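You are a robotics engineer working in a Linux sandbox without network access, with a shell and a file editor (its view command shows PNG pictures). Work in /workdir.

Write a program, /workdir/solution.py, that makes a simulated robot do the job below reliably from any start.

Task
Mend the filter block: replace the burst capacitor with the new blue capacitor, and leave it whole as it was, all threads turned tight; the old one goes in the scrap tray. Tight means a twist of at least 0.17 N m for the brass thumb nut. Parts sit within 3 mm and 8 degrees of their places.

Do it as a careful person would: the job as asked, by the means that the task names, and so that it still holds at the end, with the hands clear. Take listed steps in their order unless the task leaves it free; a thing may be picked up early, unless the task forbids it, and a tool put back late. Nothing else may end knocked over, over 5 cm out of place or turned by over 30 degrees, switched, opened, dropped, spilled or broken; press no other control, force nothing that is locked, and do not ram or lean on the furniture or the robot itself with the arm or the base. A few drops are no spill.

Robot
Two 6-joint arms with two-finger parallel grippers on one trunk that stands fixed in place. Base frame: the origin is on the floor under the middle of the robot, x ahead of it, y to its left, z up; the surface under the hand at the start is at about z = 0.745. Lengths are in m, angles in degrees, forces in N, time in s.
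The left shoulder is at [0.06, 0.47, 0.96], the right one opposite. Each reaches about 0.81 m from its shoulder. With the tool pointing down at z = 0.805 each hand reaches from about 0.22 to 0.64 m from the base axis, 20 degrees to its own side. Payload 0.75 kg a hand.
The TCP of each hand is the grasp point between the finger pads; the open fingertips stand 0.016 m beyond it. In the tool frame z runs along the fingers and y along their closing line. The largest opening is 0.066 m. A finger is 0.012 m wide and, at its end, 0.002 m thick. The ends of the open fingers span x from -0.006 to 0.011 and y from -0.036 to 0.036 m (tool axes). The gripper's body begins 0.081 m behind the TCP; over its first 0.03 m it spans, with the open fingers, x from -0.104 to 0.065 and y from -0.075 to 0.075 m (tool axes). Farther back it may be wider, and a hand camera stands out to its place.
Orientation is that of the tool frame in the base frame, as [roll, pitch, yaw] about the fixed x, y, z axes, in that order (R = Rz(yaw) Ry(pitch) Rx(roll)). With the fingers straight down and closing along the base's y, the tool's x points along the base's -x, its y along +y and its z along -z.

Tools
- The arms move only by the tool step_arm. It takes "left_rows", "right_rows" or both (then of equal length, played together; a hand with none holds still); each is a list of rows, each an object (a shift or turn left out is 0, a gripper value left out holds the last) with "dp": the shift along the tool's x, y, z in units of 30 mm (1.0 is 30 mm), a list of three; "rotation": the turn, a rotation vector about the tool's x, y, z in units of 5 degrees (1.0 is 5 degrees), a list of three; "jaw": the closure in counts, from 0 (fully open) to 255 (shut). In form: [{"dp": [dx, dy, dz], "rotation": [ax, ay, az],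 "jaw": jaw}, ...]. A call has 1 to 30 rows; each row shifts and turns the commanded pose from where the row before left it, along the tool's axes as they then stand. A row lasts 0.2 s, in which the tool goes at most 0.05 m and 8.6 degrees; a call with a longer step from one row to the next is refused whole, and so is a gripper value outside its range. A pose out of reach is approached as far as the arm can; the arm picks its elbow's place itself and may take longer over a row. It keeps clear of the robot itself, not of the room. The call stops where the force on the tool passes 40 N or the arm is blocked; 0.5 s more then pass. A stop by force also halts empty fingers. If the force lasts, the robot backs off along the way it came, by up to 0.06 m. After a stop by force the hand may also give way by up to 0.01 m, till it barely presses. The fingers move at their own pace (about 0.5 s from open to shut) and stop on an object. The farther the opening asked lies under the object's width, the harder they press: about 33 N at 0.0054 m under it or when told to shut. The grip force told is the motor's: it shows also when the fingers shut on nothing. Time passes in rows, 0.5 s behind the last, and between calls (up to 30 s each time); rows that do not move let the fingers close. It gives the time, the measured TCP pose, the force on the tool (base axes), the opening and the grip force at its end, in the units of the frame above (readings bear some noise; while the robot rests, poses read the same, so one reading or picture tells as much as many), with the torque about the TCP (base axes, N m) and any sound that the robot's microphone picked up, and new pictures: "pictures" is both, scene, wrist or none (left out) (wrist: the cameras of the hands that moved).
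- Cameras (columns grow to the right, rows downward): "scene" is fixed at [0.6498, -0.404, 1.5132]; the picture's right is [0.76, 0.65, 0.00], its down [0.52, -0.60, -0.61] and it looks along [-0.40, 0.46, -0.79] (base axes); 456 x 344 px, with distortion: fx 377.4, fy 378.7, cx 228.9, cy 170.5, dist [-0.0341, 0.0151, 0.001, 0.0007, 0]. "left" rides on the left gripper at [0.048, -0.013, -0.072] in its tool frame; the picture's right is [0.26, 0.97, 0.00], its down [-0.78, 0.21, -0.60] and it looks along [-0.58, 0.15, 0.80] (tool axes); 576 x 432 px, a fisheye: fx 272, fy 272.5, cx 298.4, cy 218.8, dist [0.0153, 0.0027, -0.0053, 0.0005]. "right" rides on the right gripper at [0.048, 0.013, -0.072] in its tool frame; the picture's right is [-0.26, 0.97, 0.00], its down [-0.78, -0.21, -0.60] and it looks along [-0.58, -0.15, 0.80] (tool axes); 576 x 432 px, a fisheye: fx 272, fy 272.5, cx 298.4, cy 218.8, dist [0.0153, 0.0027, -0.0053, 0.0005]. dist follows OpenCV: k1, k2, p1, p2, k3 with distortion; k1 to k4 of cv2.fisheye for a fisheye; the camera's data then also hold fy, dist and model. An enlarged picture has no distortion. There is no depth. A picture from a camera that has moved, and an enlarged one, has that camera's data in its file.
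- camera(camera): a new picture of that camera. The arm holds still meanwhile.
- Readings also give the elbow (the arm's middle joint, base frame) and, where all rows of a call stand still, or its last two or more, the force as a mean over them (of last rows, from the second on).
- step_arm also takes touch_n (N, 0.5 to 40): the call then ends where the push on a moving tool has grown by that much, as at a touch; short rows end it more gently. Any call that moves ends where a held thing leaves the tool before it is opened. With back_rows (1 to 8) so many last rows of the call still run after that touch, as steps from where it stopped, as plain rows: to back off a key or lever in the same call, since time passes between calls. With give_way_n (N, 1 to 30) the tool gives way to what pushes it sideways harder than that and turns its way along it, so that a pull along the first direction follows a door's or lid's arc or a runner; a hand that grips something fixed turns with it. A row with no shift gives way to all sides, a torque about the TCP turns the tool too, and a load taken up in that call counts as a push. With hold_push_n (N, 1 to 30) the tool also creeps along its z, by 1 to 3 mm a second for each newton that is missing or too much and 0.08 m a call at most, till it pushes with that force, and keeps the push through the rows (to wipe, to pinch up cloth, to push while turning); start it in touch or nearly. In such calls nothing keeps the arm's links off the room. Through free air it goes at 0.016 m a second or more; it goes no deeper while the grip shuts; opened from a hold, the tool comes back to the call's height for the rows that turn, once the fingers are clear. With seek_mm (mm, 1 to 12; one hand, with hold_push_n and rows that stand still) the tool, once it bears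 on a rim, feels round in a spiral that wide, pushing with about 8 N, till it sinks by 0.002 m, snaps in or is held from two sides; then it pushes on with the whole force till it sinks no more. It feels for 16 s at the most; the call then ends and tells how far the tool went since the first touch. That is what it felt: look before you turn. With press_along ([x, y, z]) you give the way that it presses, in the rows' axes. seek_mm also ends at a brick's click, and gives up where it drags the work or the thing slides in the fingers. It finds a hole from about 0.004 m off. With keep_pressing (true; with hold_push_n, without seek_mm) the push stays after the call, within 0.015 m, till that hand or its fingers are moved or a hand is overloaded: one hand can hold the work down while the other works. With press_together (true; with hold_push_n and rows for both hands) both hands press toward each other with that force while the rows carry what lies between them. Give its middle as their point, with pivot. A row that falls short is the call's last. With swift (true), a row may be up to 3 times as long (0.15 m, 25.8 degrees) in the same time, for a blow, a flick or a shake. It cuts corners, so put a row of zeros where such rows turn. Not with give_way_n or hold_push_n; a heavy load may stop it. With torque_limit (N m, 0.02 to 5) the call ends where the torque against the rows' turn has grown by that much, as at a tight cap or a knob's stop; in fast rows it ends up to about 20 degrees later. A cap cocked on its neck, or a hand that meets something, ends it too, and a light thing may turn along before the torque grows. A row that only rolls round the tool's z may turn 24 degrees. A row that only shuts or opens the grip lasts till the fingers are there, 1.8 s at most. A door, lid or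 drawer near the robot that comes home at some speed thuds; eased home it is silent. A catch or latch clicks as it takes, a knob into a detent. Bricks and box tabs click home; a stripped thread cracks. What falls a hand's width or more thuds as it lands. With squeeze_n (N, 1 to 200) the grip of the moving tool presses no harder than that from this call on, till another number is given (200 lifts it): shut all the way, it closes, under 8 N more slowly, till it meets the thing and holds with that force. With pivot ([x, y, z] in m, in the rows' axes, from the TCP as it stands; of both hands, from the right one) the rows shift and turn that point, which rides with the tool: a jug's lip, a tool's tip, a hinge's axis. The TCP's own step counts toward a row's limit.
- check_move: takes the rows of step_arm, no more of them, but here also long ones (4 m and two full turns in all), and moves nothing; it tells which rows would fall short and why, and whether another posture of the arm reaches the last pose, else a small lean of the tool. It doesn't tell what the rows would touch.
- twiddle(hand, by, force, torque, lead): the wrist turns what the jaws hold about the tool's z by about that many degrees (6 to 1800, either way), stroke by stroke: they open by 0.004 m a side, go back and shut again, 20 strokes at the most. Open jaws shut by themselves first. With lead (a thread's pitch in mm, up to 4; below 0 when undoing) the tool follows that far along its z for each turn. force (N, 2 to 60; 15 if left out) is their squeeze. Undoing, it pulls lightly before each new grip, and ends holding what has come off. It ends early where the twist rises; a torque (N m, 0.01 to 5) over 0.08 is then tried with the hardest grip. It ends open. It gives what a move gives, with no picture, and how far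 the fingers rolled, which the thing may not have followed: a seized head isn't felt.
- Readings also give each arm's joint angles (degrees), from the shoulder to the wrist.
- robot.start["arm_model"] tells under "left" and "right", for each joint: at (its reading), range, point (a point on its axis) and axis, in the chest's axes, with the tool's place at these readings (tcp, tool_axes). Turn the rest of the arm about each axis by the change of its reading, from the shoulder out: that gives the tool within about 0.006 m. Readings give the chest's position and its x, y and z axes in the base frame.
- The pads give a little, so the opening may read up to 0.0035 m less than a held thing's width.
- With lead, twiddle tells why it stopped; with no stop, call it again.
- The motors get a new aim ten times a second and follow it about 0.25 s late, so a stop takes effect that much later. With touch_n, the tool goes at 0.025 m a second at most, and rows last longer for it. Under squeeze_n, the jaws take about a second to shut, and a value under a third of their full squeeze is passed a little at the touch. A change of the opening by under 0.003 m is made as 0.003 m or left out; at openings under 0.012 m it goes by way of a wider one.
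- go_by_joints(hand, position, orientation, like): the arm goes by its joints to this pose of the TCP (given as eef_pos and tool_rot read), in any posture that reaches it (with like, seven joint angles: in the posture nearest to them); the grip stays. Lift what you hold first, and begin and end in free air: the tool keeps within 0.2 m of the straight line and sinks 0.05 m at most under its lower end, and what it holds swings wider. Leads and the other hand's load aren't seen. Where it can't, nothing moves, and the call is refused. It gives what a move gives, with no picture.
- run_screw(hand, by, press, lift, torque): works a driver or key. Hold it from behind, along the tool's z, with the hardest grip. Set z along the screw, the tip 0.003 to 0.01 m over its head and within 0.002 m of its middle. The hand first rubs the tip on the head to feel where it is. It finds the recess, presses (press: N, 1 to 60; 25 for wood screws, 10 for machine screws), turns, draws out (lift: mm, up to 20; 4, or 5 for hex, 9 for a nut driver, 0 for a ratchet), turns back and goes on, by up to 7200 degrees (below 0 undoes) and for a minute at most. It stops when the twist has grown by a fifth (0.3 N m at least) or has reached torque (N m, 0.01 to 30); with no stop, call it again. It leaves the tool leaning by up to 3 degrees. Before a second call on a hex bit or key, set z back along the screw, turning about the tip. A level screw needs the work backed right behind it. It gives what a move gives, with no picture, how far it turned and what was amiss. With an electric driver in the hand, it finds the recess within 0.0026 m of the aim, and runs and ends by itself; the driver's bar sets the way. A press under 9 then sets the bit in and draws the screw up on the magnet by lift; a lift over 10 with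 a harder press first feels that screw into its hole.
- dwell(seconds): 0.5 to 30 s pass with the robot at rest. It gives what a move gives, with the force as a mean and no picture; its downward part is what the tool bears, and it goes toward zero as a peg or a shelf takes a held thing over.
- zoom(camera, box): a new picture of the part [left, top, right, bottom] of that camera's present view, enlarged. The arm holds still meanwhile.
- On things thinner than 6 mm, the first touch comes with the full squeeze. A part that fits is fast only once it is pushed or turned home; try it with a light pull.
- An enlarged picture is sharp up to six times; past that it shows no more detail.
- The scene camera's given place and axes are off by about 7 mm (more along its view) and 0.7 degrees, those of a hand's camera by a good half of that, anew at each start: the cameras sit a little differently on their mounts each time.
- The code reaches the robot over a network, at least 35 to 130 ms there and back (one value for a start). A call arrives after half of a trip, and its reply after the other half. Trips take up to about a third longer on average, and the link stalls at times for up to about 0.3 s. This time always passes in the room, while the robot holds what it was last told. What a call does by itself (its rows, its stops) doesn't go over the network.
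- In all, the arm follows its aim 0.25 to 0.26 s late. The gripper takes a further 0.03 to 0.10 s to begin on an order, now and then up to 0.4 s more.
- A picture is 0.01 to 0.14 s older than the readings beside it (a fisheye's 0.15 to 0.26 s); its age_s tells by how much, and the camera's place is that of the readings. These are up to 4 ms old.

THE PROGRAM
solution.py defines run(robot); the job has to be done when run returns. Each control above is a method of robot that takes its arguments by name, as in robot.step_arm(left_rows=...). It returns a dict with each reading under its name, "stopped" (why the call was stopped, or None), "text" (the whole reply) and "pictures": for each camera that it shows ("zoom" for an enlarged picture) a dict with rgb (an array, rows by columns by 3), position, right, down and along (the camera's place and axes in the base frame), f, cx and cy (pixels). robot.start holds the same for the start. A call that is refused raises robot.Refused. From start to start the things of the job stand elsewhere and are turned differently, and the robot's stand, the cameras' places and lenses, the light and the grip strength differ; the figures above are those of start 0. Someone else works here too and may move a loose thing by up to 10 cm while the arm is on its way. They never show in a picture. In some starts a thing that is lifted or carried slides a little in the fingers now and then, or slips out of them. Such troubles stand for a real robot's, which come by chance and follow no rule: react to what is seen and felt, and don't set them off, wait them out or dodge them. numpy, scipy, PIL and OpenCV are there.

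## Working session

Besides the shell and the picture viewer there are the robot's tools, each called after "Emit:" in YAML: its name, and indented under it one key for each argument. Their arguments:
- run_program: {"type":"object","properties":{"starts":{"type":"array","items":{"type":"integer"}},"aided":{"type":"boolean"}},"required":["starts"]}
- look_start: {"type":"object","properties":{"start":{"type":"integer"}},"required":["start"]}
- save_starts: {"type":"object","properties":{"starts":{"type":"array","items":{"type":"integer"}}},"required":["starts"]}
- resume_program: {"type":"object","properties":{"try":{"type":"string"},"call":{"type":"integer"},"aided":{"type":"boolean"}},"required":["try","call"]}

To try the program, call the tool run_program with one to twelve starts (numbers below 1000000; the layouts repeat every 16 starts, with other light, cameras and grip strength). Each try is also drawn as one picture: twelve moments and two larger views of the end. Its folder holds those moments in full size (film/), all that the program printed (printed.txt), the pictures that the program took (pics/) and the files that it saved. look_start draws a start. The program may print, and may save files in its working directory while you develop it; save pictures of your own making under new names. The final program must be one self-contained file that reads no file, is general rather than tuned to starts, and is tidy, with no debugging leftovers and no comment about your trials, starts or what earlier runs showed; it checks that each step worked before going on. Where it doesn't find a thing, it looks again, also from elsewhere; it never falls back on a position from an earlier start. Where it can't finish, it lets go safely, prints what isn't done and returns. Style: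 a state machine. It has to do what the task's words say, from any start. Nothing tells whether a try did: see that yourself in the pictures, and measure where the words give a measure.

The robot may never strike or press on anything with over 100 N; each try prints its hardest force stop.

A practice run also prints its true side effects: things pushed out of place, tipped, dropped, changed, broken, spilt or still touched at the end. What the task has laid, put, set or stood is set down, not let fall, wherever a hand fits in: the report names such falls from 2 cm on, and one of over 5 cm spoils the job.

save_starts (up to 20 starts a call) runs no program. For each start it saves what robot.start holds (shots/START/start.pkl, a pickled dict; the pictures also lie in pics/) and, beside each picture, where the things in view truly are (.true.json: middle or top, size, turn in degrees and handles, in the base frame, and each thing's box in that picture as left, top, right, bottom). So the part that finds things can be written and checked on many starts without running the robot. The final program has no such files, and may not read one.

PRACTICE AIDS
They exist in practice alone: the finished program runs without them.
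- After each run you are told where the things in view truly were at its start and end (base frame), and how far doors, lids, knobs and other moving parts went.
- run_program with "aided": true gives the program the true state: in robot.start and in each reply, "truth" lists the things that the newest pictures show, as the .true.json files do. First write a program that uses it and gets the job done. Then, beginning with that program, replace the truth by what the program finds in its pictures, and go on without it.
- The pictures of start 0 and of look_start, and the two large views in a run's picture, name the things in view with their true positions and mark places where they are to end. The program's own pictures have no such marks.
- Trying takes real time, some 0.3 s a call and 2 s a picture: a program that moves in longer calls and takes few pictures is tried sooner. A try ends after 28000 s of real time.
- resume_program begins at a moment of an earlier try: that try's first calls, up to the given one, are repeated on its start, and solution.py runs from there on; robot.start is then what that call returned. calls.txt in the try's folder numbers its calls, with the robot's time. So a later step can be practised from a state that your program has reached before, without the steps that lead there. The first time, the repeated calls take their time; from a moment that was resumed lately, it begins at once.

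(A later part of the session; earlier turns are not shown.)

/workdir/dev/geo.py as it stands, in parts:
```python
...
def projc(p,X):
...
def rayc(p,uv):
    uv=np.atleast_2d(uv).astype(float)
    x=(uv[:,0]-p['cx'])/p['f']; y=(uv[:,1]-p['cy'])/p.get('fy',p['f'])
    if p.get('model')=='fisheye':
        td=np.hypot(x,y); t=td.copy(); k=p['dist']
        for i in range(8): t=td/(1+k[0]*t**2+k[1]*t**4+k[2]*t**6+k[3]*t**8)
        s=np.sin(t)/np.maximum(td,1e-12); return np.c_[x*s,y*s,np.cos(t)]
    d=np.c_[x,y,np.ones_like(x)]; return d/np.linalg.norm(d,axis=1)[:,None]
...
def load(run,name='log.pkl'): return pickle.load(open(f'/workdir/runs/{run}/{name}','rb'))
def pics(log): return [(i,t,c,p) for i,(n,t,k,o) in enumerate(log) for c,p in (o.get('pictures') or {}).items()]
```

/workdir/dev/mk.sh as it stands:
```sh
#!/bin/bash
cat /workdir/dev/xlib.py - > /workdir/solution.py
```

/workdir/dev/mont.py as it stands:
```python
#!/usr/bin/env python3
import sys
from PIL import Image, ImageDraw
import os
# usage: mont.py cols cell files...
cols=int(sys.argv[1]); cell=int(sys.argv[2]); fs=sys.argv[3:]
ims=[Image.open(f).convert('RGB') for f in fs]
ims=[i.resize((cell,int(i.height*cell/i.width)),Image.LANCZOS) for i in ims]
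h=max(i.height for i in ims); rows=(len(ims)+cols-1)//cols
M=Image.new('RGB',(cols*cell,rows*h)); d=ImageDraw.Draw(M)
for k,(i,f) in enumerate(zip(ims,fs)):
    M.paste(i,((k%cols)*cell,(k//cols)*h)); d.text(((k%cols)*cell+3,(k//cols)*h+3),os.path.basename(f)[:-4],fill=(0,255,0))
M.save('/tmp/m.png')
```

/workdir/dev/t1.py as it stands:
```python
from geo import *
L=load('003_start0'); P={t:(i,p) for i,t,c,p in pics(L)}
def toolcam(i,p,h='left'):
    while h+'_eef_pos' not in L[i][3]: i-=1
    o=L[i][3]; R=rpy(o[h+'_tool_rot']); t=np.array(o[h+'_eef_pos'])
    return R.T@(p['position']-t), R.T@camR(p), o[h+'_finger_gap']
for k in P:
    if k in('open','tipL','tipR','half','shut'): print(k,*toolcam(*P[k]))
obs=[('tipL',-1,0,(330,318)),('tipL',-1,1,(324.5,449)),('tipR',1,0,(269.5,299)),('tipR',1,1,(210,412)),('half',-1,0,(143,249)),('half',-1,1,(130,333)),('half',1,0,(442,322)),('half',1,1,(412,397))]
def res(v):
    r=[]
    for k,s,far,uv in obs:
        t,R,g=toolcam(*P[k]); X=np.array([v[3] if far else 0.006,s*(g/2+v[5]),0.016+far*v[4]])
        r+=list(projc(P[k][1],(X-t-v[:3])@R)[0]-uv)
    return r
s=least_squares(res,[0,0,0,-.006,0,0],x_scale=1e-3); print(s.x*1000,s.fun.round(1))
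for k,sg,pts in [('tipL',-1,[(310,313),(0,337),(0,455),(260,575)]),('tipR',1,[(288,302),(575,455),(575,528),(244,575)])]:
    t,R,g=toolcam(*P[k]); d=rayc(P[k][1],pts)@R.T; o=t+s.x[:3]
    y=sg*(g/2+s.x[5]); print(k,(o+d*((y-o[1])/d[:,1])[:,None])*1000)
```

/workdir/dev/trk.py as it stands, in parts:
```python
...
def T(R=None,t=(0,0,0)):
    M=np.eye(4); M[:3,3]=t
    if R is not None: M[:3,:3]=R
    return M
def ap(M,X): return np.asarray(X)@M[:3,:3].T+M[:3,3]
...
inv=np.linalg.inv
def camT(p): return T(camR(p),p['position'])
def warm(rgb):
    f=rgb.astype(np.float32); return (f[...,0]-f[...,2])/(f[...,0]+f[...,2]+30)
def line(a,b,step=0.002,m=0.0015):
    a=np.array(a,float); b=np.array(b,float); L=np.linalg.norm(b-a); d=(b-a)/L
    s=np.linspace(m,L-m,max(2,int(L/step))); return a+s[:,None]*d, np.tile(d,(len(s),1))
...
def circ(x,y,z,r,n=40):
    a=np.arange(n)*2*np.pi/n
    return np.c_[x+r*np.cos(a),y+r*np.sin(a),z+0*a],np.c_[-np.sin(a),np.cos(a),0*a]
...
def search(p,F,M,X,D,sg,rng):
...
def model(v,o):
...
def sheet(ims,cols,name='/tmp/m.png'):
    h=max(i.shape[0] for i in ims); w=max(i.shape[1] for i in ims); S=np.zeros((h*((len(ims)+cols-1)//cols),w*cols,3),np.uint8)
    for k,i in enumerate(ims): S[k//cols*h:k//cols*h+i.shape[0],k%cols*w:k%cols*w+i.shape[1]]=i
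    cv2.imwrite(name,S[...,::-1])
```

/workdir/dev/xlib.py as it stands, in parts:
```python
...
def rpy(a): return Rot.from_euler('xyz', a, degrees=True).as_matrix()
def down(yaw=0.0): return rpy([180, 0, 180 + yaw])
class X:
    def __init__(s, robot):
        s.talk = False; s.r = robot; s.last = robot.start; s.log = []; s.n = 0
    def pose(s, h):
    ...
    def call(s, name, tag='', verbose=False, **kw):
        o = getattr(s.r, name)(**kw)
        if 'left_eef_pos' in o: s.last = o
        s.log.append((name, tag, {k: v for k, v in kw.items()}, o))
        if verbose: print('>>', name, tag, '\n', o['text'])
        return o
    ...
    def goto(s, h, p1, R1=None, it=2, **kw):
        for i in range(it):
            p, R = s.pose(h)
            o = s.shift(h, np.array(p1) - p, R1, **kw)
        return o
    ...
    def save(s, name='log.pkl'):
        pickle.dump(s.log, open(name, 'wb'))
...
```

View /tmp/m.png

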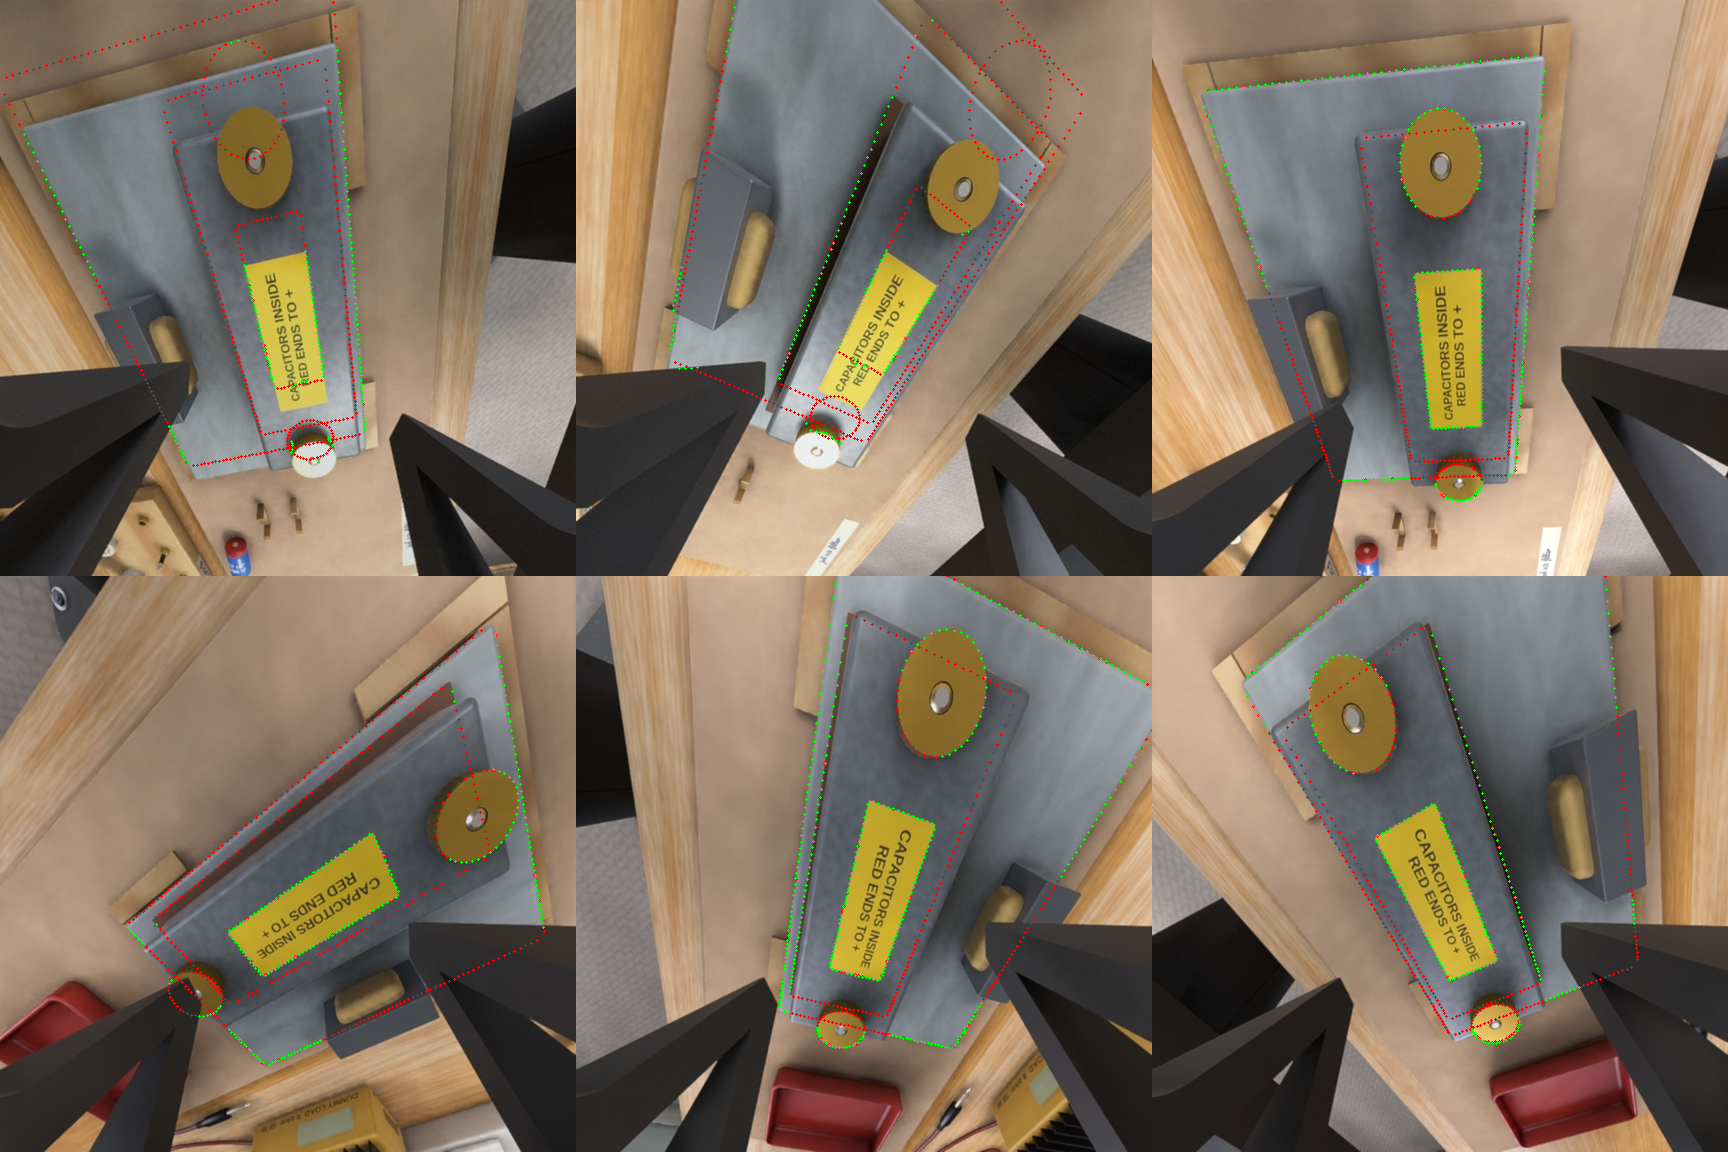

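```bash
cd /workdir/dev; python3 - <<'EOF'
from trk import *
D=pickle.load(open('t3.pkl','rb'))
for r,h,t,q,Tr,Cr,Ct in D:
    if h!='right': continue
    X=inv(Tr)@Cr
    Tt=Ct@inv(X)
    print(r[-1],t,q,'read',(Tr[:3,3]*1000).round(1),'true',(Tt[:3,3]*1000).round(1),Rot.from_matrix(Tt[:3,:3]@Tr[:3,:3].T).as_rotvec(degrees=True).round(1),(X[:3,3]*1000).round(1))
EOF
```

```text
0 roll [57.9, 63.7, 0.0, 14.9, -0.3, 101.5, -158.9] read [373.9  28.8 899.9] true [369.2  24.9 892.4] [-2.2 -1.4  0.5] [ 48.3  12.3 -74.4]
0 roll [57.9, 63.0, 0.0, 16.9, -0.1, 100.3, -120.5] read [373.4  28.7 895.7] true [368.3  28.9 888.7] [-2.  -1.1  3.7] [ 48.2  13.3 -73.4]
0 roll [57.9, 62.4, 0.0, 19.6, -0.3, 98.7, -80.0] read [373.3  27.4 887.7] true [371.5  30.9 882.8] [-1.9 -1.1  2. ] [ 48.1  12.9 -72.7]
0 roll [57.9, 62.5, 0.0, 19.6, -0.3, 98.6, -40.5] read [373.3  28.  887.9] true [375.4  32.2 885.4] [-1.6 -1.2  3.3] [ 48.4  13.1 -72. ]
0 roll [57.9, 62.7, 0.0, 16.5, -0.1, 100.5, -0.3] read [373.7  29.1 901.3] true [379.   30.2 895.1] [-1.7 -1.3  3.1] [ 48.3  13.3 -73. ]
0 roll [57.9, 62.8, 0.0, 17.7, -0.1, 100.0, 39.9] read [373.2  28.4 894.5] true [379.8  26.1 889.8] [-1.5 -1.5  2.2] [ 48.6  12.6 -72.8]
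0 roll [57.9, 62.4, 0.0, 18.0, -0.2, 99.7, 79.6] read [373.4  28.5 895.9] true [378.4  22.4 879.3] [-2.4 -1.1  3.8] [ 48.3  12.8 -75.9]
0 roll [57.9, 62.5, 0.0, 18.7, -0.1, 99.2, 119.8] read [373.1  28.5 892.2] true [375.7  21.3 886.6] [-1.8 -1.8  3.7] [ 48.   12.5 -73.4]
0 roll [57.9, 62.5, 0.0, 19.0, -0.2, 98.9, 159.9] read [373.3  28.6 890.3] true [370.3  22.7 892.4] [-1.5 -1.6  2.3] [ 47.8  13.  -69.3]
0 back [57.9, 62.9, 0.0, 16.0, -0.2, 100.8, 80.5] read [373.7  28.9 901.5] true [378.3  22.6 894.6] [-1.9 -1.6  1.9] [ 48.5  12.7 -72.9]
0 back [57.9, 63.3, 0.0, 15.3, -0.2, 101.1, 1.2] read [373.7  29.8 901.8] true [378.6  30.8 897.2] [-1.4 -1.3  0.8] [ 48.6  12.5 -72.6]
0 pos [61.6, 52.3, 0.0, 43.3, -0.1, 85.4, 61.8] read [330.5  30.2 866.8] true [341.1  28.7 866.8] [-1.4 -1.4  2.4] [ 48.6  12.3 -71.5]
0 pos [55.3, 60.7, 0.0, 14.0, 0.4, 104.8, 56.0] read [390.7   9.1 934.6] true [396.3   4.8 929.4] [-1.6 -1.5  1.8] [ 48.6  12.2 -72.3]
0 pos [54.1, 42.3, 0.0, 63.8, -0.1, 74.8, 54.0] read [371.9 -39.9 859.5] true [381.7 -40.9 857.8] [-1.6  1.3  2.7] [ 48.8  12.  -72.2]
0 pos [56.2, 57.0, 0.0, 14.5, -0.1, 107.9, 56.0] read [377.8   4.  968.8] true [383.6  -0.5 963.4] [-1.6 -1.4  1.8] [ 48.3  13.  -73.5]
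2 roll [57.7, 62.9, 0.0, 18.7, -0.6, 99.4, -158.7] read [376.1  25.3 887.9] true [374.1  28.8 890.4] [ 2.4 -0.6 -4. ] [ 48.   12.5 -72.6]
2 roll [57.7, 63.0, 0.0, 17.1, -0.6, 100.5, -120.3] read [376.   25.3 894.7] true [371.6  29.  897.5] [ 2.3 -0.7 -0.2] [ 48.3  12.8 -70.9]
2 roll [57.7, 63.0, 0.0, 17.6, -0.6, 100.4, -80.2] read [375.5  24.4 891.7] true [369.3  30.1 892.7] [ 2.3 -0.5 -0.5] [ 48.3  12.8 -72.7]
2 roll [57.7, 63.2, 0.0, 15.5, -0.6, 101.6, -40.1] read [375.9  25.6 901.4] true [370.2  34.4 903. ] [ 2.5 -0.4 -0.4] [ 48.4  13.3 -72.4]
2 roll [57.7, 63.9, 0.0, 15.5, -0.6, 101.5, -0.1] read [375.7  25.3 894.2] true [370.8  35.5 892.3] [ 2.4 -0.2  0.9] [ 48.5  13.1 -72.6]
2 roll [57.7, 63.2, 0.0, 15.9, -0.6, 101.2, 40.0] read [376.2  25.9 899.4] true [373.5  36.5 889.3] [ 2.2 -0.1  0.2] [ 49.   12.7 -73.3]
2 roll [57.7, 64.0, 0.0, 16.1, -0.5, 100.9, 79.8] read [375.7  26.  890.3] true [375.8  36.8 895.1] [ 3.1 -0.9 -0.4] [ 48.5  12.6 -72.1]
2 roll [57.7, 63.1, 0.0, 16.1, -0.6, 101.3, 120.0] read [375.8  25.6 899.4] true [376.   32.7 894. ] [ 2.3 -0.4  0. ] [ 48.2  12.7 -74.3]
2 roll [57.7, 63.4, 0.0, 17.7, -0.7, 100.0, 160.0] read [376.   25.4 887.7] true [376.3  30.7 890.6] [ 2.6 -0.7 -0.4] [ 48.2  13.  -72.9]
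2 back [57.7, 63.5, 0.0, 15.0, -0.6, 101.8, 81.2] read [376.   25.9 901. ] true [376.   36.  902.5] [ 2.8 -0.5 -3.6] [ 48.5  12.7 -72.7]
2 back [57.7, 63.2, 0.0, 18.1, -0.6, 99.9, 0.9] read [375.4  25.4 888. ] true [370.6  35.  888.9] [ 2.5 -0.3 -2. ] [ 48.6  13.2 -72.8]
2 pos [61.9, 51.8, 0.0, 42.8, -0.1, 86.3, 61.5] read [328.3  31.1 875.4] true [325.9  36.2 870.5] [ 1.4  0.8 -2.2] [ 48.9  11.8 -70.3]
2 pos [55.3, 60.4, 0.0, 13.5, 0.0, 105.1, 55.7] read [390.9   8.7 939.7] true [391.6  21.1 943.4] [ 3.  -0.8 -1.8] [ 48.4  12.7 -73.2]
2 pos [53.9, 42.6, 0.0, 63.0, 0.2, 75.1, 54.0] read [373.7 -38.3 860.4] true [375.2 -26.1 864.7] [ 2.3  2.3 -2.6] [ 48.7  12.2 -71.8]
2 pos [56.3, 57.3, 0.0, 13.9, 0.3, 107.9, 56.1] read [376.4   6.1 969.6] true [376.3  18.1 977. ] [ 3.3 -0.8 -1.7] [ 48.3  12.8 -73.5]
```

```bash
cd /workdir/dev; cat >> t1.py <<'EOF'
off=s.x[:3]
lo=[('tipL',-1,[(310,313),(0,337)]),('half',-1,[(128,246),(0,270)]),('shut',-1,[(240,286),(0,383)]),('tipR',1,[(288,302),(575,455)]),('half',1,[(453,324),(575,396)]),('shut',1,[(320,298),(575,478)])]
def r2(v):
    r=[]
    for k,sg,pts in lo:
        t,R,g=toolcam(*P[k]); A=np.array([[v[0],sg*(g/2+v[1]),.016],[v[2],sg*(g/2+v[3]),-.004]])
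        a,b=projc(P[k][1],(A-t-off)@R); n=np.array([b[1]-a[1],a[0]-b[0]]); n/=np.linalg.norm(n)
        r+=list((np.array(pts)-a)@n)
    return r
s2=least_squares(r2,[.006,.002,.011,.01],x_scale=1e-3); print(s2.x*1000,s2.fun.round(1))
EOF
python3 t1.py | tail -1
cat > t5.py <<'EOF'
from trk import *
XC={'left':T(np.array([[0.2554,-0.7764,-0.5762],[0.9668,0.2046,0.1528],[-0.0007,-0.5961,0.8029]]),[.0483,-.0135,-.072])}
def fmodel(g,v):
    X=[];D=[];S=[]
    for s in(-1,1):
        y=s*g/2; near=(.006,y,.016); far=(-.004,y,.016)
        for a,b in (((v[0],y,-.004),far),(far,near),((v[1],y+s*v[2],.016),(v[3],y+s*v[4],-.004))):
            x,d=line(a,b,step=.001,m=.001); X.append(x);D.append(d);S+=[s]*len(x)
    return np.vstack(X),np.vstack(D),np.array(S)
FV=np.array([-.007,.006,.0015,.009,.0125])
if __name__=='__main__':
  ims=[];out=[]
  for i in range(16):
    s=pickle.load(open(f'../shots/{i}/start.pkl','rb'))
    for h in('left','right'):
        p=s['pictures'][h]; X=inv(T(rpy(s[h+'_tool_rot']),s[h+'_eef_pos']))@camT(p)
        F=np.log(p['rgb'].astype(np.float32).max(2)+20); P,D,sg=fmodel(.0661,FV)
        M0=inv(X); best=[]
        for d in np.mgrid[-8:9:1.5,-8:9:1.5,0:1].reshape(3,-1).T*.001:
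            M=T(None,d)@M0; uv=projc(p,ap(M,P)); t=projc(p,ap(M,P+1e-4*D))-uv; t/=np.linalg.norm(t,axis=1)[:,None]; n=np.c_[t[:,1],-t[:,0]]*sg[:,None]*4
            f=lambda q:map_coordinates(F,q.T[::-1],order=1)
            best.append(((f(uv-n)-f(uv+n)).mean(),tuple(d)))
        M=T(None,max(best)[1])@M0
        for rng in (8,4,3):
            q,n,b=search(p,F,M,P,D,-sg,rng)
            r=least_squares(lambda d:((projc(p,ap(M@T(None,d),P))-q)*n).sum(1)*(b>.02),np.zeros(3),loss='cauchy',f_scale=rng/6,x_scale=.001); M=M@T(None,r.x)
        e=(inv(M)[:3,3]-X[:3,3])*1000; out.append(e); print(i,h,e.round(1),np.median(abs(r.fun)).round(2),end=' | ' if h=='left' else '\n')
  out=np.array(out); print(out[::2].mean(0),out[1::2].mean(0),out.std(0)); print(X)
EOF
python3 t5.py
```

```text
[ 6.5132 -0.0264 10.6189  8.7361] [ 1.9  2.8 -2.1 -1.9 -0.7 -0.4  1.8  3.5 -0.5  0.8 -2.  -1.7]
0 left [ -6.4  -7.1 -10.2] 0.0 | 0 right [ 8.4  1.6 -1.2] 0.0
1 left [-4.3 -7.8  8.9] 0.0 | 1 right [ 4.3 -9.6 13.8] 0.0
2 left [ -1.  -10.2  18.7] 0.0 | 2 right [ 5.2 -7.9 10.1] 0.0
3 left [-10.1 -10.5  -7.1] 0.26 | 3 right [4.9 2.2 8.5] 0.0
4 left [ 18.8   7.1 -29.6] 0.0 | 4 right [-10.3   8.4   4.3] 0.07
5 left [-12.1  -6.3   0.1] 0.0 | 5 right [  3.3  16.1 -42.1] 0.0
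6 left [ 3.3  8.1 10.4] 0.0 | 6 right [ 5.5 -9.8 10.9] 0.12
7 left [4.9 5.3 5.9] 0.06 | 7 right [-0.3 -8.6 -8.1] 0.0
8 left [-6.9 -8.2  2.9] 0.0 | 8 right [-0.6 -6.8 -4.9] 0.0
9 left [-5.3 -5.5 -3.1] 0.0 | 9 right [ 5.6 -8.8 -1.7] 0.0
10 left [9.8 0.5 2.6] 0.57 | 10 right [ 5.6 -9.   8.1] 0.0
11 left [ 5.8 -1.   5.9] 0.0 | 11 right [ 6.7 -1.9 12.9] 0.07
12 left [  9.8 -10.   -8.1] 0.3 | 12 right [5.  8.9 4.4] 0.19
13 left [  0.3 -10.2  -8.3] 0.0 | 13 right [ 6.3  6.6 -1.4] 0.0
14 left [-7.2 -8.4 -0.1] 0.04 | 14 right [-0.3  6.6 -7.1] 0.0
15 left [ 1.4  6.8 -4.8] 0.67 | 15 right [ 7.2  4.1 10.4] 0.26
[ 0.0552 -3.6001 -0.9876] [ 3.5354 -0.4983  1.0539] [ 6.7671  7.5958 11.9901]
[[-0.2558 -0.7756 -0.577   0.048 ]
 [ 0.9667 -0.2051 -0.1529  0.0127]
 [ 0.0003 -0.597   0.8023 -0.0728]
 [ 0.      0.      0.      1.    ]]
```

```bash
cd /workdir/dev; sed -i 's/FV=np.array(.*/FV=np.array([-.0073,.0065,0,.0106,.0087])/; s/(f(uv-n)-f(uv+n))/(f(uv+n)-f(uv-n))/; s/search(p,F,M,P,D,-sg,rng)/search(p,F,M,P,D,sg,rng)/' t5.py; python3 t5.py
```

```text
0 left [-3.7  1.8  1.1] 0.27 | 0 right [-6.1  0.4 -2.7] 0.3
1 left [-4.7  1.6 -1.6] 0.21 | 1 right [-4.1 -0.3  8.9] 0.2
2 left [-3.   0.6  2.8] 0.18 | 2 right [-3.7  3.6  1. ] 0.27
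3 left [-1.6  1.  -0.6] 0.35 | 3 right [-7.5 -2.1 -0.6] 0.4
4 left [-0.2 -4.1 -5.1] 0.31 | 4 right [-0.1 -2.8 -2.6] 0.36
5 left [-0.7  3.2 -1.2] 0.42 | 5 right [ 2.  -3.7 -1.2] 0.29
6 left [-3.2 -1.8  1. ] 0.27 | 6 right [-0.5 -0.1 -0.2] 0.32
7 left [-3.5 -3.8 -0.4] 0.2 | 7 right [-4.4 -0.9  7.4] 0.27
8 left [-1.7 -3.9 -6. ] 0.12 | 8 right [-4.4  0.3  4.7] 0.5
9 left [-4.5  2.4 -4.4] 0.21 | 9 right [-5.1  2.6  0.5] 0.18
10 left [-9.3  0.4  7.1] 0.44 | 10 right [-1.3 -1.3 -3.4] 0.26
11 left [-0.3 -3.  -1.7] 0.07 | 11 right [-0.9  2.9 -5.8] 0.14
12 left [-8.2 -3.3 -0.9] 0.57 | 12 right [-4.3 -3.3 -2.8] 0.28
13 left [ 3.9 -2.2 -4.8] 0.4 | 13 right [-9.8  0.8  2.6] 0.38
14 left [ 2.8  1.5 -4.3] 0.32 | 14 right [-3.1 -4.6  1.4] 0.12
15 left [ 0.  -0.2  1.7] 0.39 | 15 right [-5.9  1.8  6.2] 0.44
[-2.3709 -0.6225 -1.0768] [-3.6857 -0.418   0.8451] [3.2082 2.3963 3.8181]
[[-0.2558 -0.7756 -0.577   0.048 ]
 [ 0.9667 -0.2051 -0.1529  0.0127]
 [ 0.0003 -0.597   0.8023 -0.0728]
 [ 0.      0.      0.      1.    ]]
```

```bash
cd /workdir/dev; python3 - <<'EOF'
from trk import *
L=load('005_start0')
for (i,t,c,p),ini in zip([q for q in pics(L) if q[2]=='zoom'],[(283,352),(297,345)]):
    k=i
    while 'left_eef_pos' not in L[k][3]: k-=1
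    o=L[k][3]; X=inv(T(rpy(o['left_tool_rot']),o['left_eef_pos']))@camT(p); X[:3,3]+=[-.0007,.0015,.0009]
    F=warm(p['rgb']); P,D=circ(0,0,0,.0126,60); P[:,1]*=-1; D[:,1]*=-1
    d=rayc(p,[ini])[0]; c=ap(X,d*0.09)
    for rng in(30,15,6,3):
        M=inv(X)@T(None,c); q,n,b=search(p,F,M,P,D,np.ones(60),rng); ok=(P[:,0]<.004)&(b>.01)
        c=least_squares(lambda c:((projc(p,ap(inv(X),P+c))-q)*n).sum(1)*ok,c,loss='cauchy',x_scale=.001).x
    print(o['left_eef_pos'],o['left_tool_rot'],'nut top in tool',c*1000)
EOF
ls ../runs/006_start0/film; cd ../runs/006_start0/film; python3 -c "
from PIL import Image
import glob
for f in sorted(glob.glob('*.png'))[-6:]:
    i=Image.open(f); print(i.size); s=i.size[0]/456; i.crop([int(s*a) for a in (230,100,330,200)]).resize((300,300),Image.BICUBIC).save('/tmp/f'+f)
"; /workdir/dev/mont.py 6 300 /tmp/f[01]*.png; rm /tmp/f[01]*.png
```

```text
[0.3784, 0.0899, 0.8327] [180.0, -0.1, -180.0] nut top in tool [ 4.0802 -0.604   5.5319]
[0.3743, 0.0945, 0.8354] [-179.4, 1.8, -81.2] nut top in tool [7.1429 1.2795 5.9617]
00_9s.png
01_9s.png
02_73s.png
03_73s.png
04_73s.png
05_73s.png
06_91s.png
07_91s.png
08_91s.png
09_91s.png
10_92s.png
11_92s.png
(640, 400)
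(640, 400)
(640, 400)
(640, 400)
(640, 400)
(640, 400)
```

View /tmp/m.png

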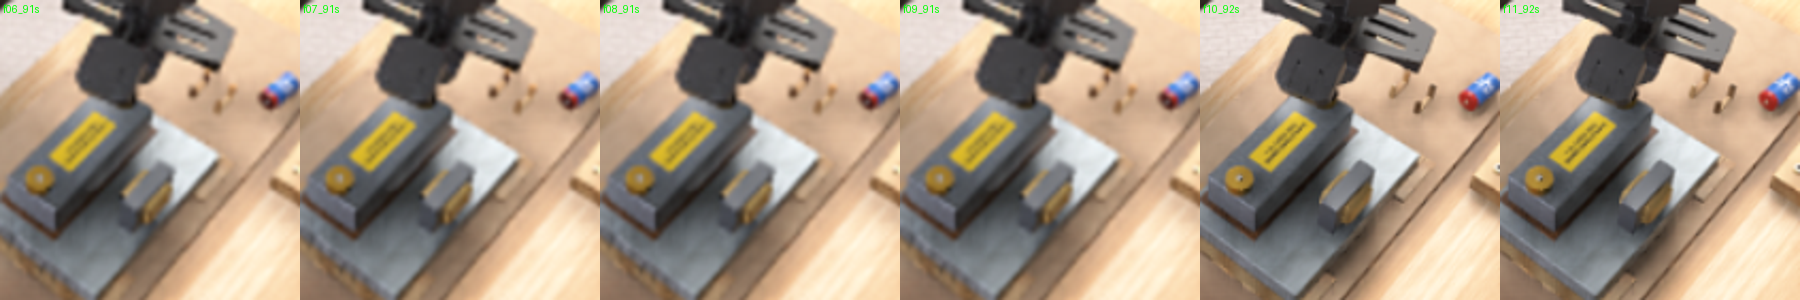

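```bash
cd /workdir/dev; cat >> xlib.py <<'EOF'
    def fk(s, h, q):
        m = s.model[h]; M = np.eye(4); J = []
        for k in (0, 1, 3, 4, 5, 6):
            a = np.array(m['axis'][k]); a = a / np.linalg.norm(a); p = np.array(m['point'][k]) + [0, 0, 0.96]
            J.append((M[:3, :3] @ a, M[:3, :3] @ p + M[:3, 3]))
            G = np.eye(4); G[:3, :3] = Rot.from_rotvec(a * (q[len(J) - 1] - m['at'][k]), degrees=True).as_matrix(); G[:3, 3] = p - G[:3, :3] @ p
            M = M @ G
        E = np.eye(4); u, _, v = np.linalg.svd(np.array(m['tool_axes']).T); E[:3, :3] = u @ v; E[:3, 3] = np.array(m['tcp']) + [0, 0, 0.96]
        E = M @ E
        return E, np.array([np.r_[np.cross(a, E[:3, 3] - p), a] for a, p in J]).T
    def q(s, h): return np.array(s.last[h + '_joint angles'])[[0, 1, 3, 4, 5, 6]]
    def jrow(s, h, q0, q1):
        D = np.linalg.inv(s.fk(h, q0)[0]) @ s.fk(h, q1)[0]
        return {'dp': (D[:3, 3] / 0.03).tolist(), 'rotation': (Rot.from_matrix(D[:3, :3]).as_rotvec(degrees=True) / 5).tolist()}
EOF
sed -i 's/s.talk = False; s.r = robot;/s.talk = False; s.model = robot.start.get("arm_model"); s.r = robot;/' xlib.py
./mk.sh <<'EOF'
def run(robot):
    x = X(robot)
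    print(robot.check_move(left_rows=[{'dp': [0, 0, 0]}])['text'])
    x.goto('right', [0.40, -0.15, 0.86], down(), it=1)
    x.goto('left', [0.425, 0.044, 0.87], down(), it=1)
    for i in range(5): x.call('dwell', 'dwell', seconds=0.5)
    q = {h: x.q(h) for h in ('left', 'right')}
    for d in [1] * 10 + [-1] * 18 + [1] * 16:
        st = d * np.array([.1, .1, .15, .2, .2, .2])
        rows = {h + '_rows': [x.jrow(h, q[h], q[h] + st)] for h in q}
        for h in q: q[h] = q[h] + st
        x.call('step_arm', ('id', {h: q[h].copy() for h in q}), **rows)
    x.goto('left', [0.425, 0.016, 0.87], down(), it=1)
    for i in range(8): x.call('dwell', 'dwell2', seconds=0.5)
    x.save()
EOF
```

```text
(no output)
```

Emit:
run_program:
  starts: [0,2]
  aided: true

```text
start 0: the program ran to its end; ended at 56 s after 61 calls; force stops 0; side effects: none; picture: runs/008_start0/film.png
truly, at the start (base frame, m): grey filter cover middle [0.375, 0.03, 0.8], turned -90.0 degrees; blue capacitor middle [0.472, 0.245, 0.768], turned 171.0 degrees; brass thumb nut middle [0.375, 0.094, 0.823], turned -90.0 degrees; brass thumb nut middle [0.375, -0.034, 0.823], turned -90.0 degrees; scrap tray top [0.398, -0.195, 0.761], turned -90.0 degrees; scrap tray middle [0.398, -0.195, 0.769], turned -90.0 degrees; filter block middle [0.403, 0.03, 0.793], turned -90.0 degrees; filter board middle [0.388, 0.03, 0.761], turned -90.0 degrees; speaker plug middle [0.528, -0.17, 0.752], turned -177.0 degrees; dummy load middle [0.608, -0.09, 0.781], turned -90.0 degrees; speaker lead middle [0.574, -0.315, 0.748]; spare preamp valve middle [0.585, 0.245, 0.798], turned -90.0 degrees; spare rectifier valve middle [0.58, 0.36, 0.815], turned -90.0 degrees; amplifier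 plug middle [0.705, 0.022, 0.793], turned -90.0 degrees; valve rack middle [0.565, 0.3, 0.756], turned -90.0 degrees; spare power valve middle [0.58, 0.42, 0.817], turned -90.0 degrees
truly, at the end (base frame, m): grey filter cover middle [0.375, 0.03, 0.8], turned -90.0 degrees; blue capacitor middle [0.472, 0.245, 0.768], turned 171.0 degrees; brass thumb nut middle [0.375, 0.094, 0.823], turned -90.0 degrees; brass thumb nut middle [0.375, -0.034, 0.823], turned -90.0 degrees; scrap tray top [0.398, -0.195, 0.761], turned -90.0 degrees; filter block middle [0.403, 0.03, 0.793], turned -90.0 degrees; scrap tray middle [0.398, -0.195, 0.769], turned -90.0 degrees; filter board middle [0.388, 0.03, 0.761], turned -90.0 degrees; speaker plug middle [0.528, -0.17, 0.752], turned -177.0 degrees; dummy load middle [0.608, -0.09, 0.781], turned -90.0 degrees; speaker lead middle [0.574, -0.315, 0.748]; spare preamp valve middle [0.585, 0.245, 0.798], turned -90.0 degrees; amplifier plug middle [0.705, 0.022, 0.793], turned -90.0 degrees; bench outlet switch middle [0.709, 0.1, 0.784], turned to -12.0 degrees (shut -12.0, open 12.0); valve rack middle [0.565, 0.3, 0.756], turned -90.0 degrees; amplifier cord middle [0.661, -0.328, 0.768]
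truly, parts that move: bench outlet switch turns from -12 (shut) to 12 (open) degrees: -12 at the start, -12 to -12 on the way, -12 at the end
every row is in reach

start 2: the program ran to its end; ended at 56 s after 61 calls; force stops 0; side effects: none; picture: runs/008_start2/film.png
truly, at the start (base frame, m): grey filter cover middle [0.375, 0.03, 0.8], turned -90.0 degrees; blue capacitor middle [0.387, 0.226, 0.768], turned -55.0 degrees; brass thumb nut middle [0.375, 0.094, 0.823], turned -90.0 degrees; brass thumb nut middle [0.375, -0.034, 0.823], turned -90.0 degrees; scrap tray top [0.398, -0.195, 0.761], turned -90.0 degrees; scrap tray middle [0.398, -0.195, 0.769], turned -90.0 degrees; filter block middle [0.403, 0.03, 0.793], turned -90.0 degrees; filter board middle [0.388, 0.03, 0.761], turned -90.0 degrees; speaker plug middle [0.528, -0.17, 0.752], turned -177.0 degrees; dummy load middle [0.607, -0.09, 0.781], turned -90.0 degrees; blackened fuse middle [0.537, 0.215, 0.779], turned -90.0 degrees; glass fuse middle [0.537, 0.26, 0.779], turned -90.0 degrees; spare preamp valve middle [0.585, 0.245, 0.798], turned -90.0 degrees; spare rectifier valve middle [0.58, 0.36, 0.815], turned -90.0 degrees; speaker lead middle [0.574, -0.315, 0.748]; valve rack middle [0.565, 0.3, 0.756], turned -90.0 degrees
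truly, at the end (base frame, m): grey filter cover middle [0.375, 0.03, 0.8], turned -90.0 degrees; blue capacitor middle [0.387, 0.226, 0.768], turned -55.0 degrees; brass thumb nut middle [0.375, 0.094, 0.823], turned -90.0 degrees; brass thumb nut middle [0.375, -0.034, 0.823], turned -90.0 degrees; scrap tray top [0.398, -0.195, 0.761], turned -90.0 degrees; filter block middle [0.403, 0.03, 0.793], turned -90.0 degrees; scrap tray middle [0.398, -0.195, 0.769], turned -90.0 degrees; filter board middle [0.388, 0.03, 0.761], turned -90.0 degrees; speaker plug middle [0.528, -0.17, 0.752], turned -177.0 degrees; dummy load middle [0.607, -0.09, 0.781], turned -90.0 degrees; blackened fuse middle [0.537, 0.215, 0.779], turned -90.0 degrees; speaker lead middle [0.574, -0.315, 0.748]; glass fuse middle [0.537, 0.26, 0.779], turned -90.0 degrees; spare preamp valve middle [0.585, 0.245, 0.798], turned -90.0 degrees; amplifier plug middle [0.705, 0.022, 0.793], turned -90.0 degrees; bench outlet switch middle [0.709, 0.1, 0.784], turned to -12.0 degrees (shut -12.0, open 12.0)
truly, parts that move: bench outlet switch turns from -12 (shut) to 12 (open) degrees: -12 at the start, -12 to -12 on the way, -12 at the end
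every row is in reach
```

```bash
cd /workdir/dev; python3 -c "import matplotlib; print(matplotlib.__version__)"; cat > t6.py <<'EOF'
from trk import *
from xlib import X
ims=[]
for r in('008_start0','008_start2'):
    L=load(r); st=pickle.load(open(f'../shots/{r[-1]}/start.pkl','rb'))
    class R: start=st
    x=X(R)
    for tg in('dwell','dwell2'): print([o['left_eef_pos'] for n,t,k,o in L if t==tg])
    for h in('left','right'):
        C=[];Q=[];F=[]
        for n,t,k,o in L:
            if t[:1]==('id',):
                x.last=o; q=x.q(h); E,J=x.fk(h,q); C.append(t[1][h]); Q.append(q); F.append(J.T@np.r_[o[h+'_ft_force'],o[h+'_wrist_torque']])
        C,Q,F=map(np.array,(C,Q,F)); print(r,h,Q[0],'fk err',(E[:3,3]-o[h+'_eef_pos']).round(4),'kp',[round(np.polyfit(np.radians(C-Q)[:,j],F[:,j],1)[0],1) for j in range(6)])
        for j in range(6):
            im=np.full((220,280,3),255,np.uint8); c=C[:,j]-C[0,j]; q=Q[:,j]-Q[0,j]
            for g in np.arange(-2,2.1,.5): cv2.line(im,(0,int(110-g*50)),(280,int(110-g*50)),(220,220,220))
            for y,col in((c,(255,0,0)),(q,(0,0,255))): cv2.polylines(im,[np.c_[np.arange(len(y))*6+5,110-y*50].astype(np.int32)],False,col,1,cv2.LINE_AA)
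            ims.append(im)
sheet(ims,6)
EOF
python3 t6.py
```

```text
[[0.424, 0.043, 0.8704], [0.4241, 0.0429, 0.8705], [0.4242, 0.0428, 0.8705], [0.4243, 0.0428, 0.8706], [0.4244, 0.0427, 0.8706]]
[[0.4227, 0.0167, 0.8668], [0.4227, 0.0166, 0.8668], [0.4227, 0.0165, 0.8668], [0.4227, 0.0164, 0.8669], [0.4227, 0.0163, 0.8669], [0.4227, 0.0162, 0.8669], [0.4231, 0.0162, 0.867], [0.4231, 0.0161, 0.8669]]
008_start0 left [49.5 49.2 48.6  0.1 82.3 49.3] fk err [-0.0117  0.0281 -0.0076] kp [np.float64(-28.3), np.float64(-17.2), np.float64(7.4), np.float64(-11.0), np.float64(-81.5), np.float64(-5.7)]
008_start0 right [43.3 29.  86.5  0.5 64.2 43. ] fk err [0.0014 0.0003 0.0018] kp [np.float64(-11.4), np.float64(-39.0), np.float64(-51.0), np.float64(-14.9), np.float64(-45.2), np.float64(-4.9)]
[[0.4229, 0.0439, 0.8688], [0.4229, 0.0439, 0.8687], [0.4229, 0.0439, 0.8686], [0.4229, 0.044, 0.8686], [0.423, 0.044, 0.8685]]
[[0.4234, 0.0158, 0.8678], [0.4234, 0.0158, 0.8677], [0.4234, 0.0158, 0.8677], [0.4234, 0.0157, 0.8676], [0.4233, 0.0156, 0.8676], [0.4233, 0.0156, 0.8676], [0.4233, 0.0155, 0.8675], [0.4232, 0.0155, 0.8674]]
008_start2 left [49.6 48.6 50.1  0.3 81.8 49.3] fk err [-0.0137  0.0316 -0.0097] kp [np.float64(-12.4), np.float64(-25.6), np.float64(-57.2), np.float64(-21.6), np.float64(-82.9), np.float64(-5.8)]
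008_start2 right [43.3 29.  86.9  0.7 63.8 43. ] fk err [0.002  0.0007 0.0016] kp [np.float64(-20.8), np.float64(-46.8), np.float64(-95.2), np.float64(-18.7), np.float64(-51.6), np.float64(-5.8)]Traceback (most recent call last):
  File "<string>", line 1, in <module>
    import matplotlib; print(matplotlib.__version__)
    ^^^^^^^^^^^^^^^^^
ModuleNotFoundError: No module named 'matplotlib'
```

View /tmp/m.png

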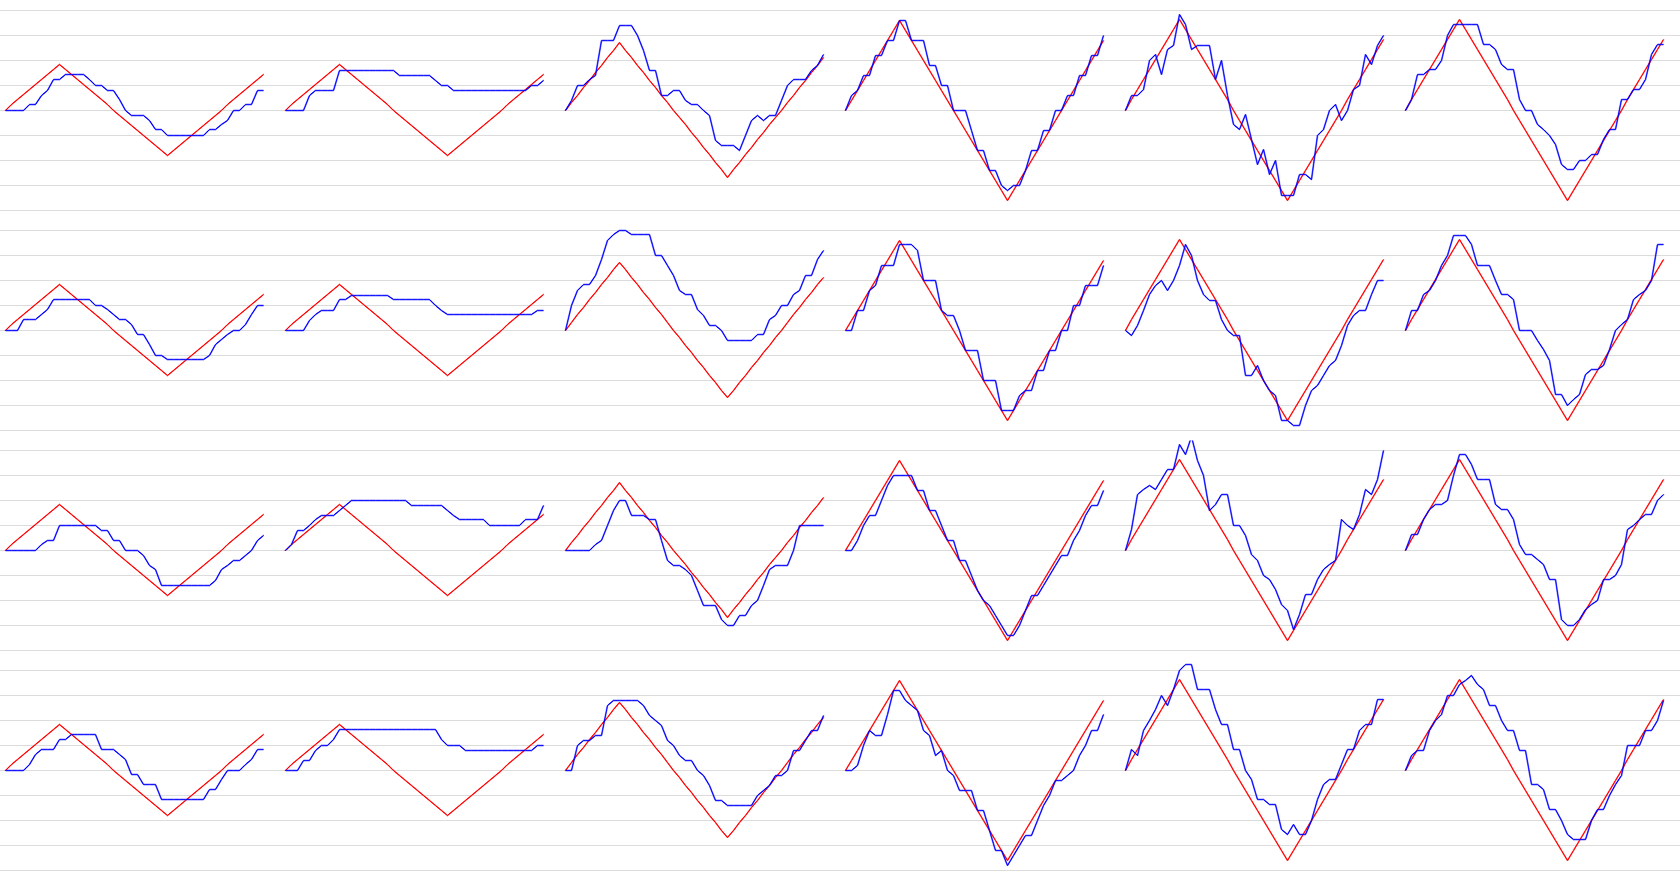

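Emit:
save_starts:
  starts: [16,17,18,19,20,21,22,23,24,25,26,27,28,29,30,31,32,33,34,35]

```text
shots/16: start.pkl, pics/000_scene.true.json, pics/000_right.true.json, pics/000_left.true.json
shots/17: start.pkl, pics/000_scene.true.json, pics/000_right.true.json, pics/000_left.true.json
shots/18: start.pkl, pics/000_scene.true.json, pics/000_right.true.json, pics/000_left.true.json
shots/19: start.pkl, pics/000_scene.true.json, pics/000_right.true.json, pics/000_left.true.json
shots/20: start.pkl, pics/000_scene.true.json, pics/000_right.true.json, pics/000_left.true.json
shots/21: start.pkl, pics/000_scene.true.json, pics/000_right.true.json, pics/000_left.true.json
shots/22: start.pkl, pics/000_scene.true.json, pics/000_right.true.json, pics/000_left.true.json
shots/23: start.pkl, pics/000_scene.true.json, pics/000_right.true.json, pics/000_left.true.json
shots/24: start.pkl, pics/000_scene.true.json, pics/000_right.true.json, pics/000_left.true.json
shots/25: start.pkl, pics/000_scene.true.json, pics/000_right.true.json, pics/000_left.true.json
shots/26: start.pkl, pics/000_scene.true.json, pics/000_right.true.json, pics/000_left.true.json
shots/27: start.pkl, pics/000_scene.true.json, pics/000_right.true.json, pics/000_left.true.json
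shots/28: start.pkl, pics/000_scene.true.json, pics/000_right.true.json, pics/000_left.true.json
shots/29: start.pkl, pics/000_scene.true.json, pics/000_right.true.json, pics/000_left.true.json
shots/30: start.pkl, pics/000_scene.true.json, pics/000_right.true.json, pics/000_left.true.json
shots/31: start.pkl, pics/000_scene.true.json, pics/000_right.true.json, pics/000_left.true.json
shots/32: start.pkl, pics/000_scene.true.json, pics/000_right.true.json, pics/000_left.true.json
shots/33: start.pkl, pics/000_scene.true.json, pics/000_right.true.json, pics/000_left.true.json
shots/34: start.pkl, pics/000_scene.true.json, pics/000_right.true.json, pics/000_left.true.json
shots/35: start.pkl, pics/000_scene.true.json, pics/000_right.true.json, pics/000_left.true.json
```

Emit:
save_starts:
  starts: [36,37,38,39,40,41,42,43,44,45,46,47,48,49,50,51,52,53,54,55]

```text
shots/36: start.pkl, pics/000_scene.true.json, pics/000_right.true.json, pics/000_left.true.json
shots/37: start.pkl, pics/000_scene.true.json, pics/000_right.true.json, pics/000_left.true.json
shots/38: start.pkl, pics/000_scene.true.json, pics/000_right.true.json, pics/000_left.true.json
shots/39: start.pkl, pics/000_scene.true.json, pics/000_right.true.json, pics/000_left.true.json
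shots/40: start.pkl, pics/000_scene.true.json, pics/000_right.true.json, pics/000_left.true.json
shots/41: start.pkl, pics/000_scene.true.json, pics/000_right.true.json, pics/000_left.true.json
shots/42: start.pkl, pics/000_scene.true.json, pics/000_right.true.json, pics/000_left.true.json
shots/43: start.pkl, pics/000_scene.true.json, pics/000_right.true.json, pics/000_left.true.json
shots/44: start.pkl, pics/000_scene.true.json, pics/000_right.true.json, pics/000_left.true.json
shots/45: start.pkl, pics/000_scene.true.json, pics/000_right.true.json, pics/000_left.true.json
shots/46: start.pkl, pics/000_scene.true.json, pics/000_right.true.json, pics/000_left.true.json
shots/47: start.pkl, pics/000_scene.true.json, pics/000_right.true.json, pics/000_left.true.json
shots/48: start.pkl, pics/000_scene.true.json, pics/000_right.true.json, pics/000_left.true.json
shots/49: start.pkl, pics/000_scene.true.json, pics/000_right.true.json, pics/000_left.true.json
shots/50: start.pkl, pics/000_scene.true.json, pics/000_right.true.json, pics/000_left.true.json
shots/51: start.pkl, pics/000_scene.true.json, pics/000_right.true.json, pics/000_left.true.json
shots/52: start.pkl, pics/000_scene.true.json, pics/000_right.true.json, pics/000_left.true.json
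shots/53: start.pkl, pics/000_scene.true.json, pics/000_right.true.json, pics/000_left.true.json
shots/54: start.pkl, pics/000_scene.true.json, pics/000_right.true.json, pics/000_left.true.json
shots/55: start.pkl, pics/000_scene.true.json, pics/000_right.true.json, pics/000_left.true.json
```

```bash
cd /workdir/dev
python3 - <<'EOF'
from trk import *
S=[]
for i in range(56):
    s=pickle.load(open(f'../shots/{i}/start.pkl','rb'))
    for h in('left','right'):
        p=s['pictures'][h]; im=p['rgb'][20:200,100:480]; S.append(((im.min(2)>245).mean()+im.mean()/1000,i,h,p['rgb'][:216]))
S.sort(key=lambda a:a[0]); print([(round(a[0],2),a[1],a[2][0]) for a in S[:4]+S[-12:]])
sheet([a[3] for a in S[:3]+S[-9:]],3)
EOF
```

```text
[(np.float64(0.11), 44, 'r'), (np.float64(0.11), 18, 'r'), (np.float64(0.11), 8, 'r'), (np.float64(0.11), 23, 'r'), (np.float64(0.18), 31, 'r'), (np.float64(0.18), 32, 'r'), (np.float64(0.19), 17, 'r'), (np.float64(0.19), 38, 'r'), (np.float64(0.19), 26, 'l'), (np.float64(0.19), 41, 'r'), (np.float64(0.2), 25, 'l'), (np.float64(0.21), 20, 'l'), (np.float64(0.23), 19, 'r'), (np.float64(0.24), 13, 'l'), (np.float64(0.43), 49, 'r'), (np.float64(0.7), 4, 'l')]
```

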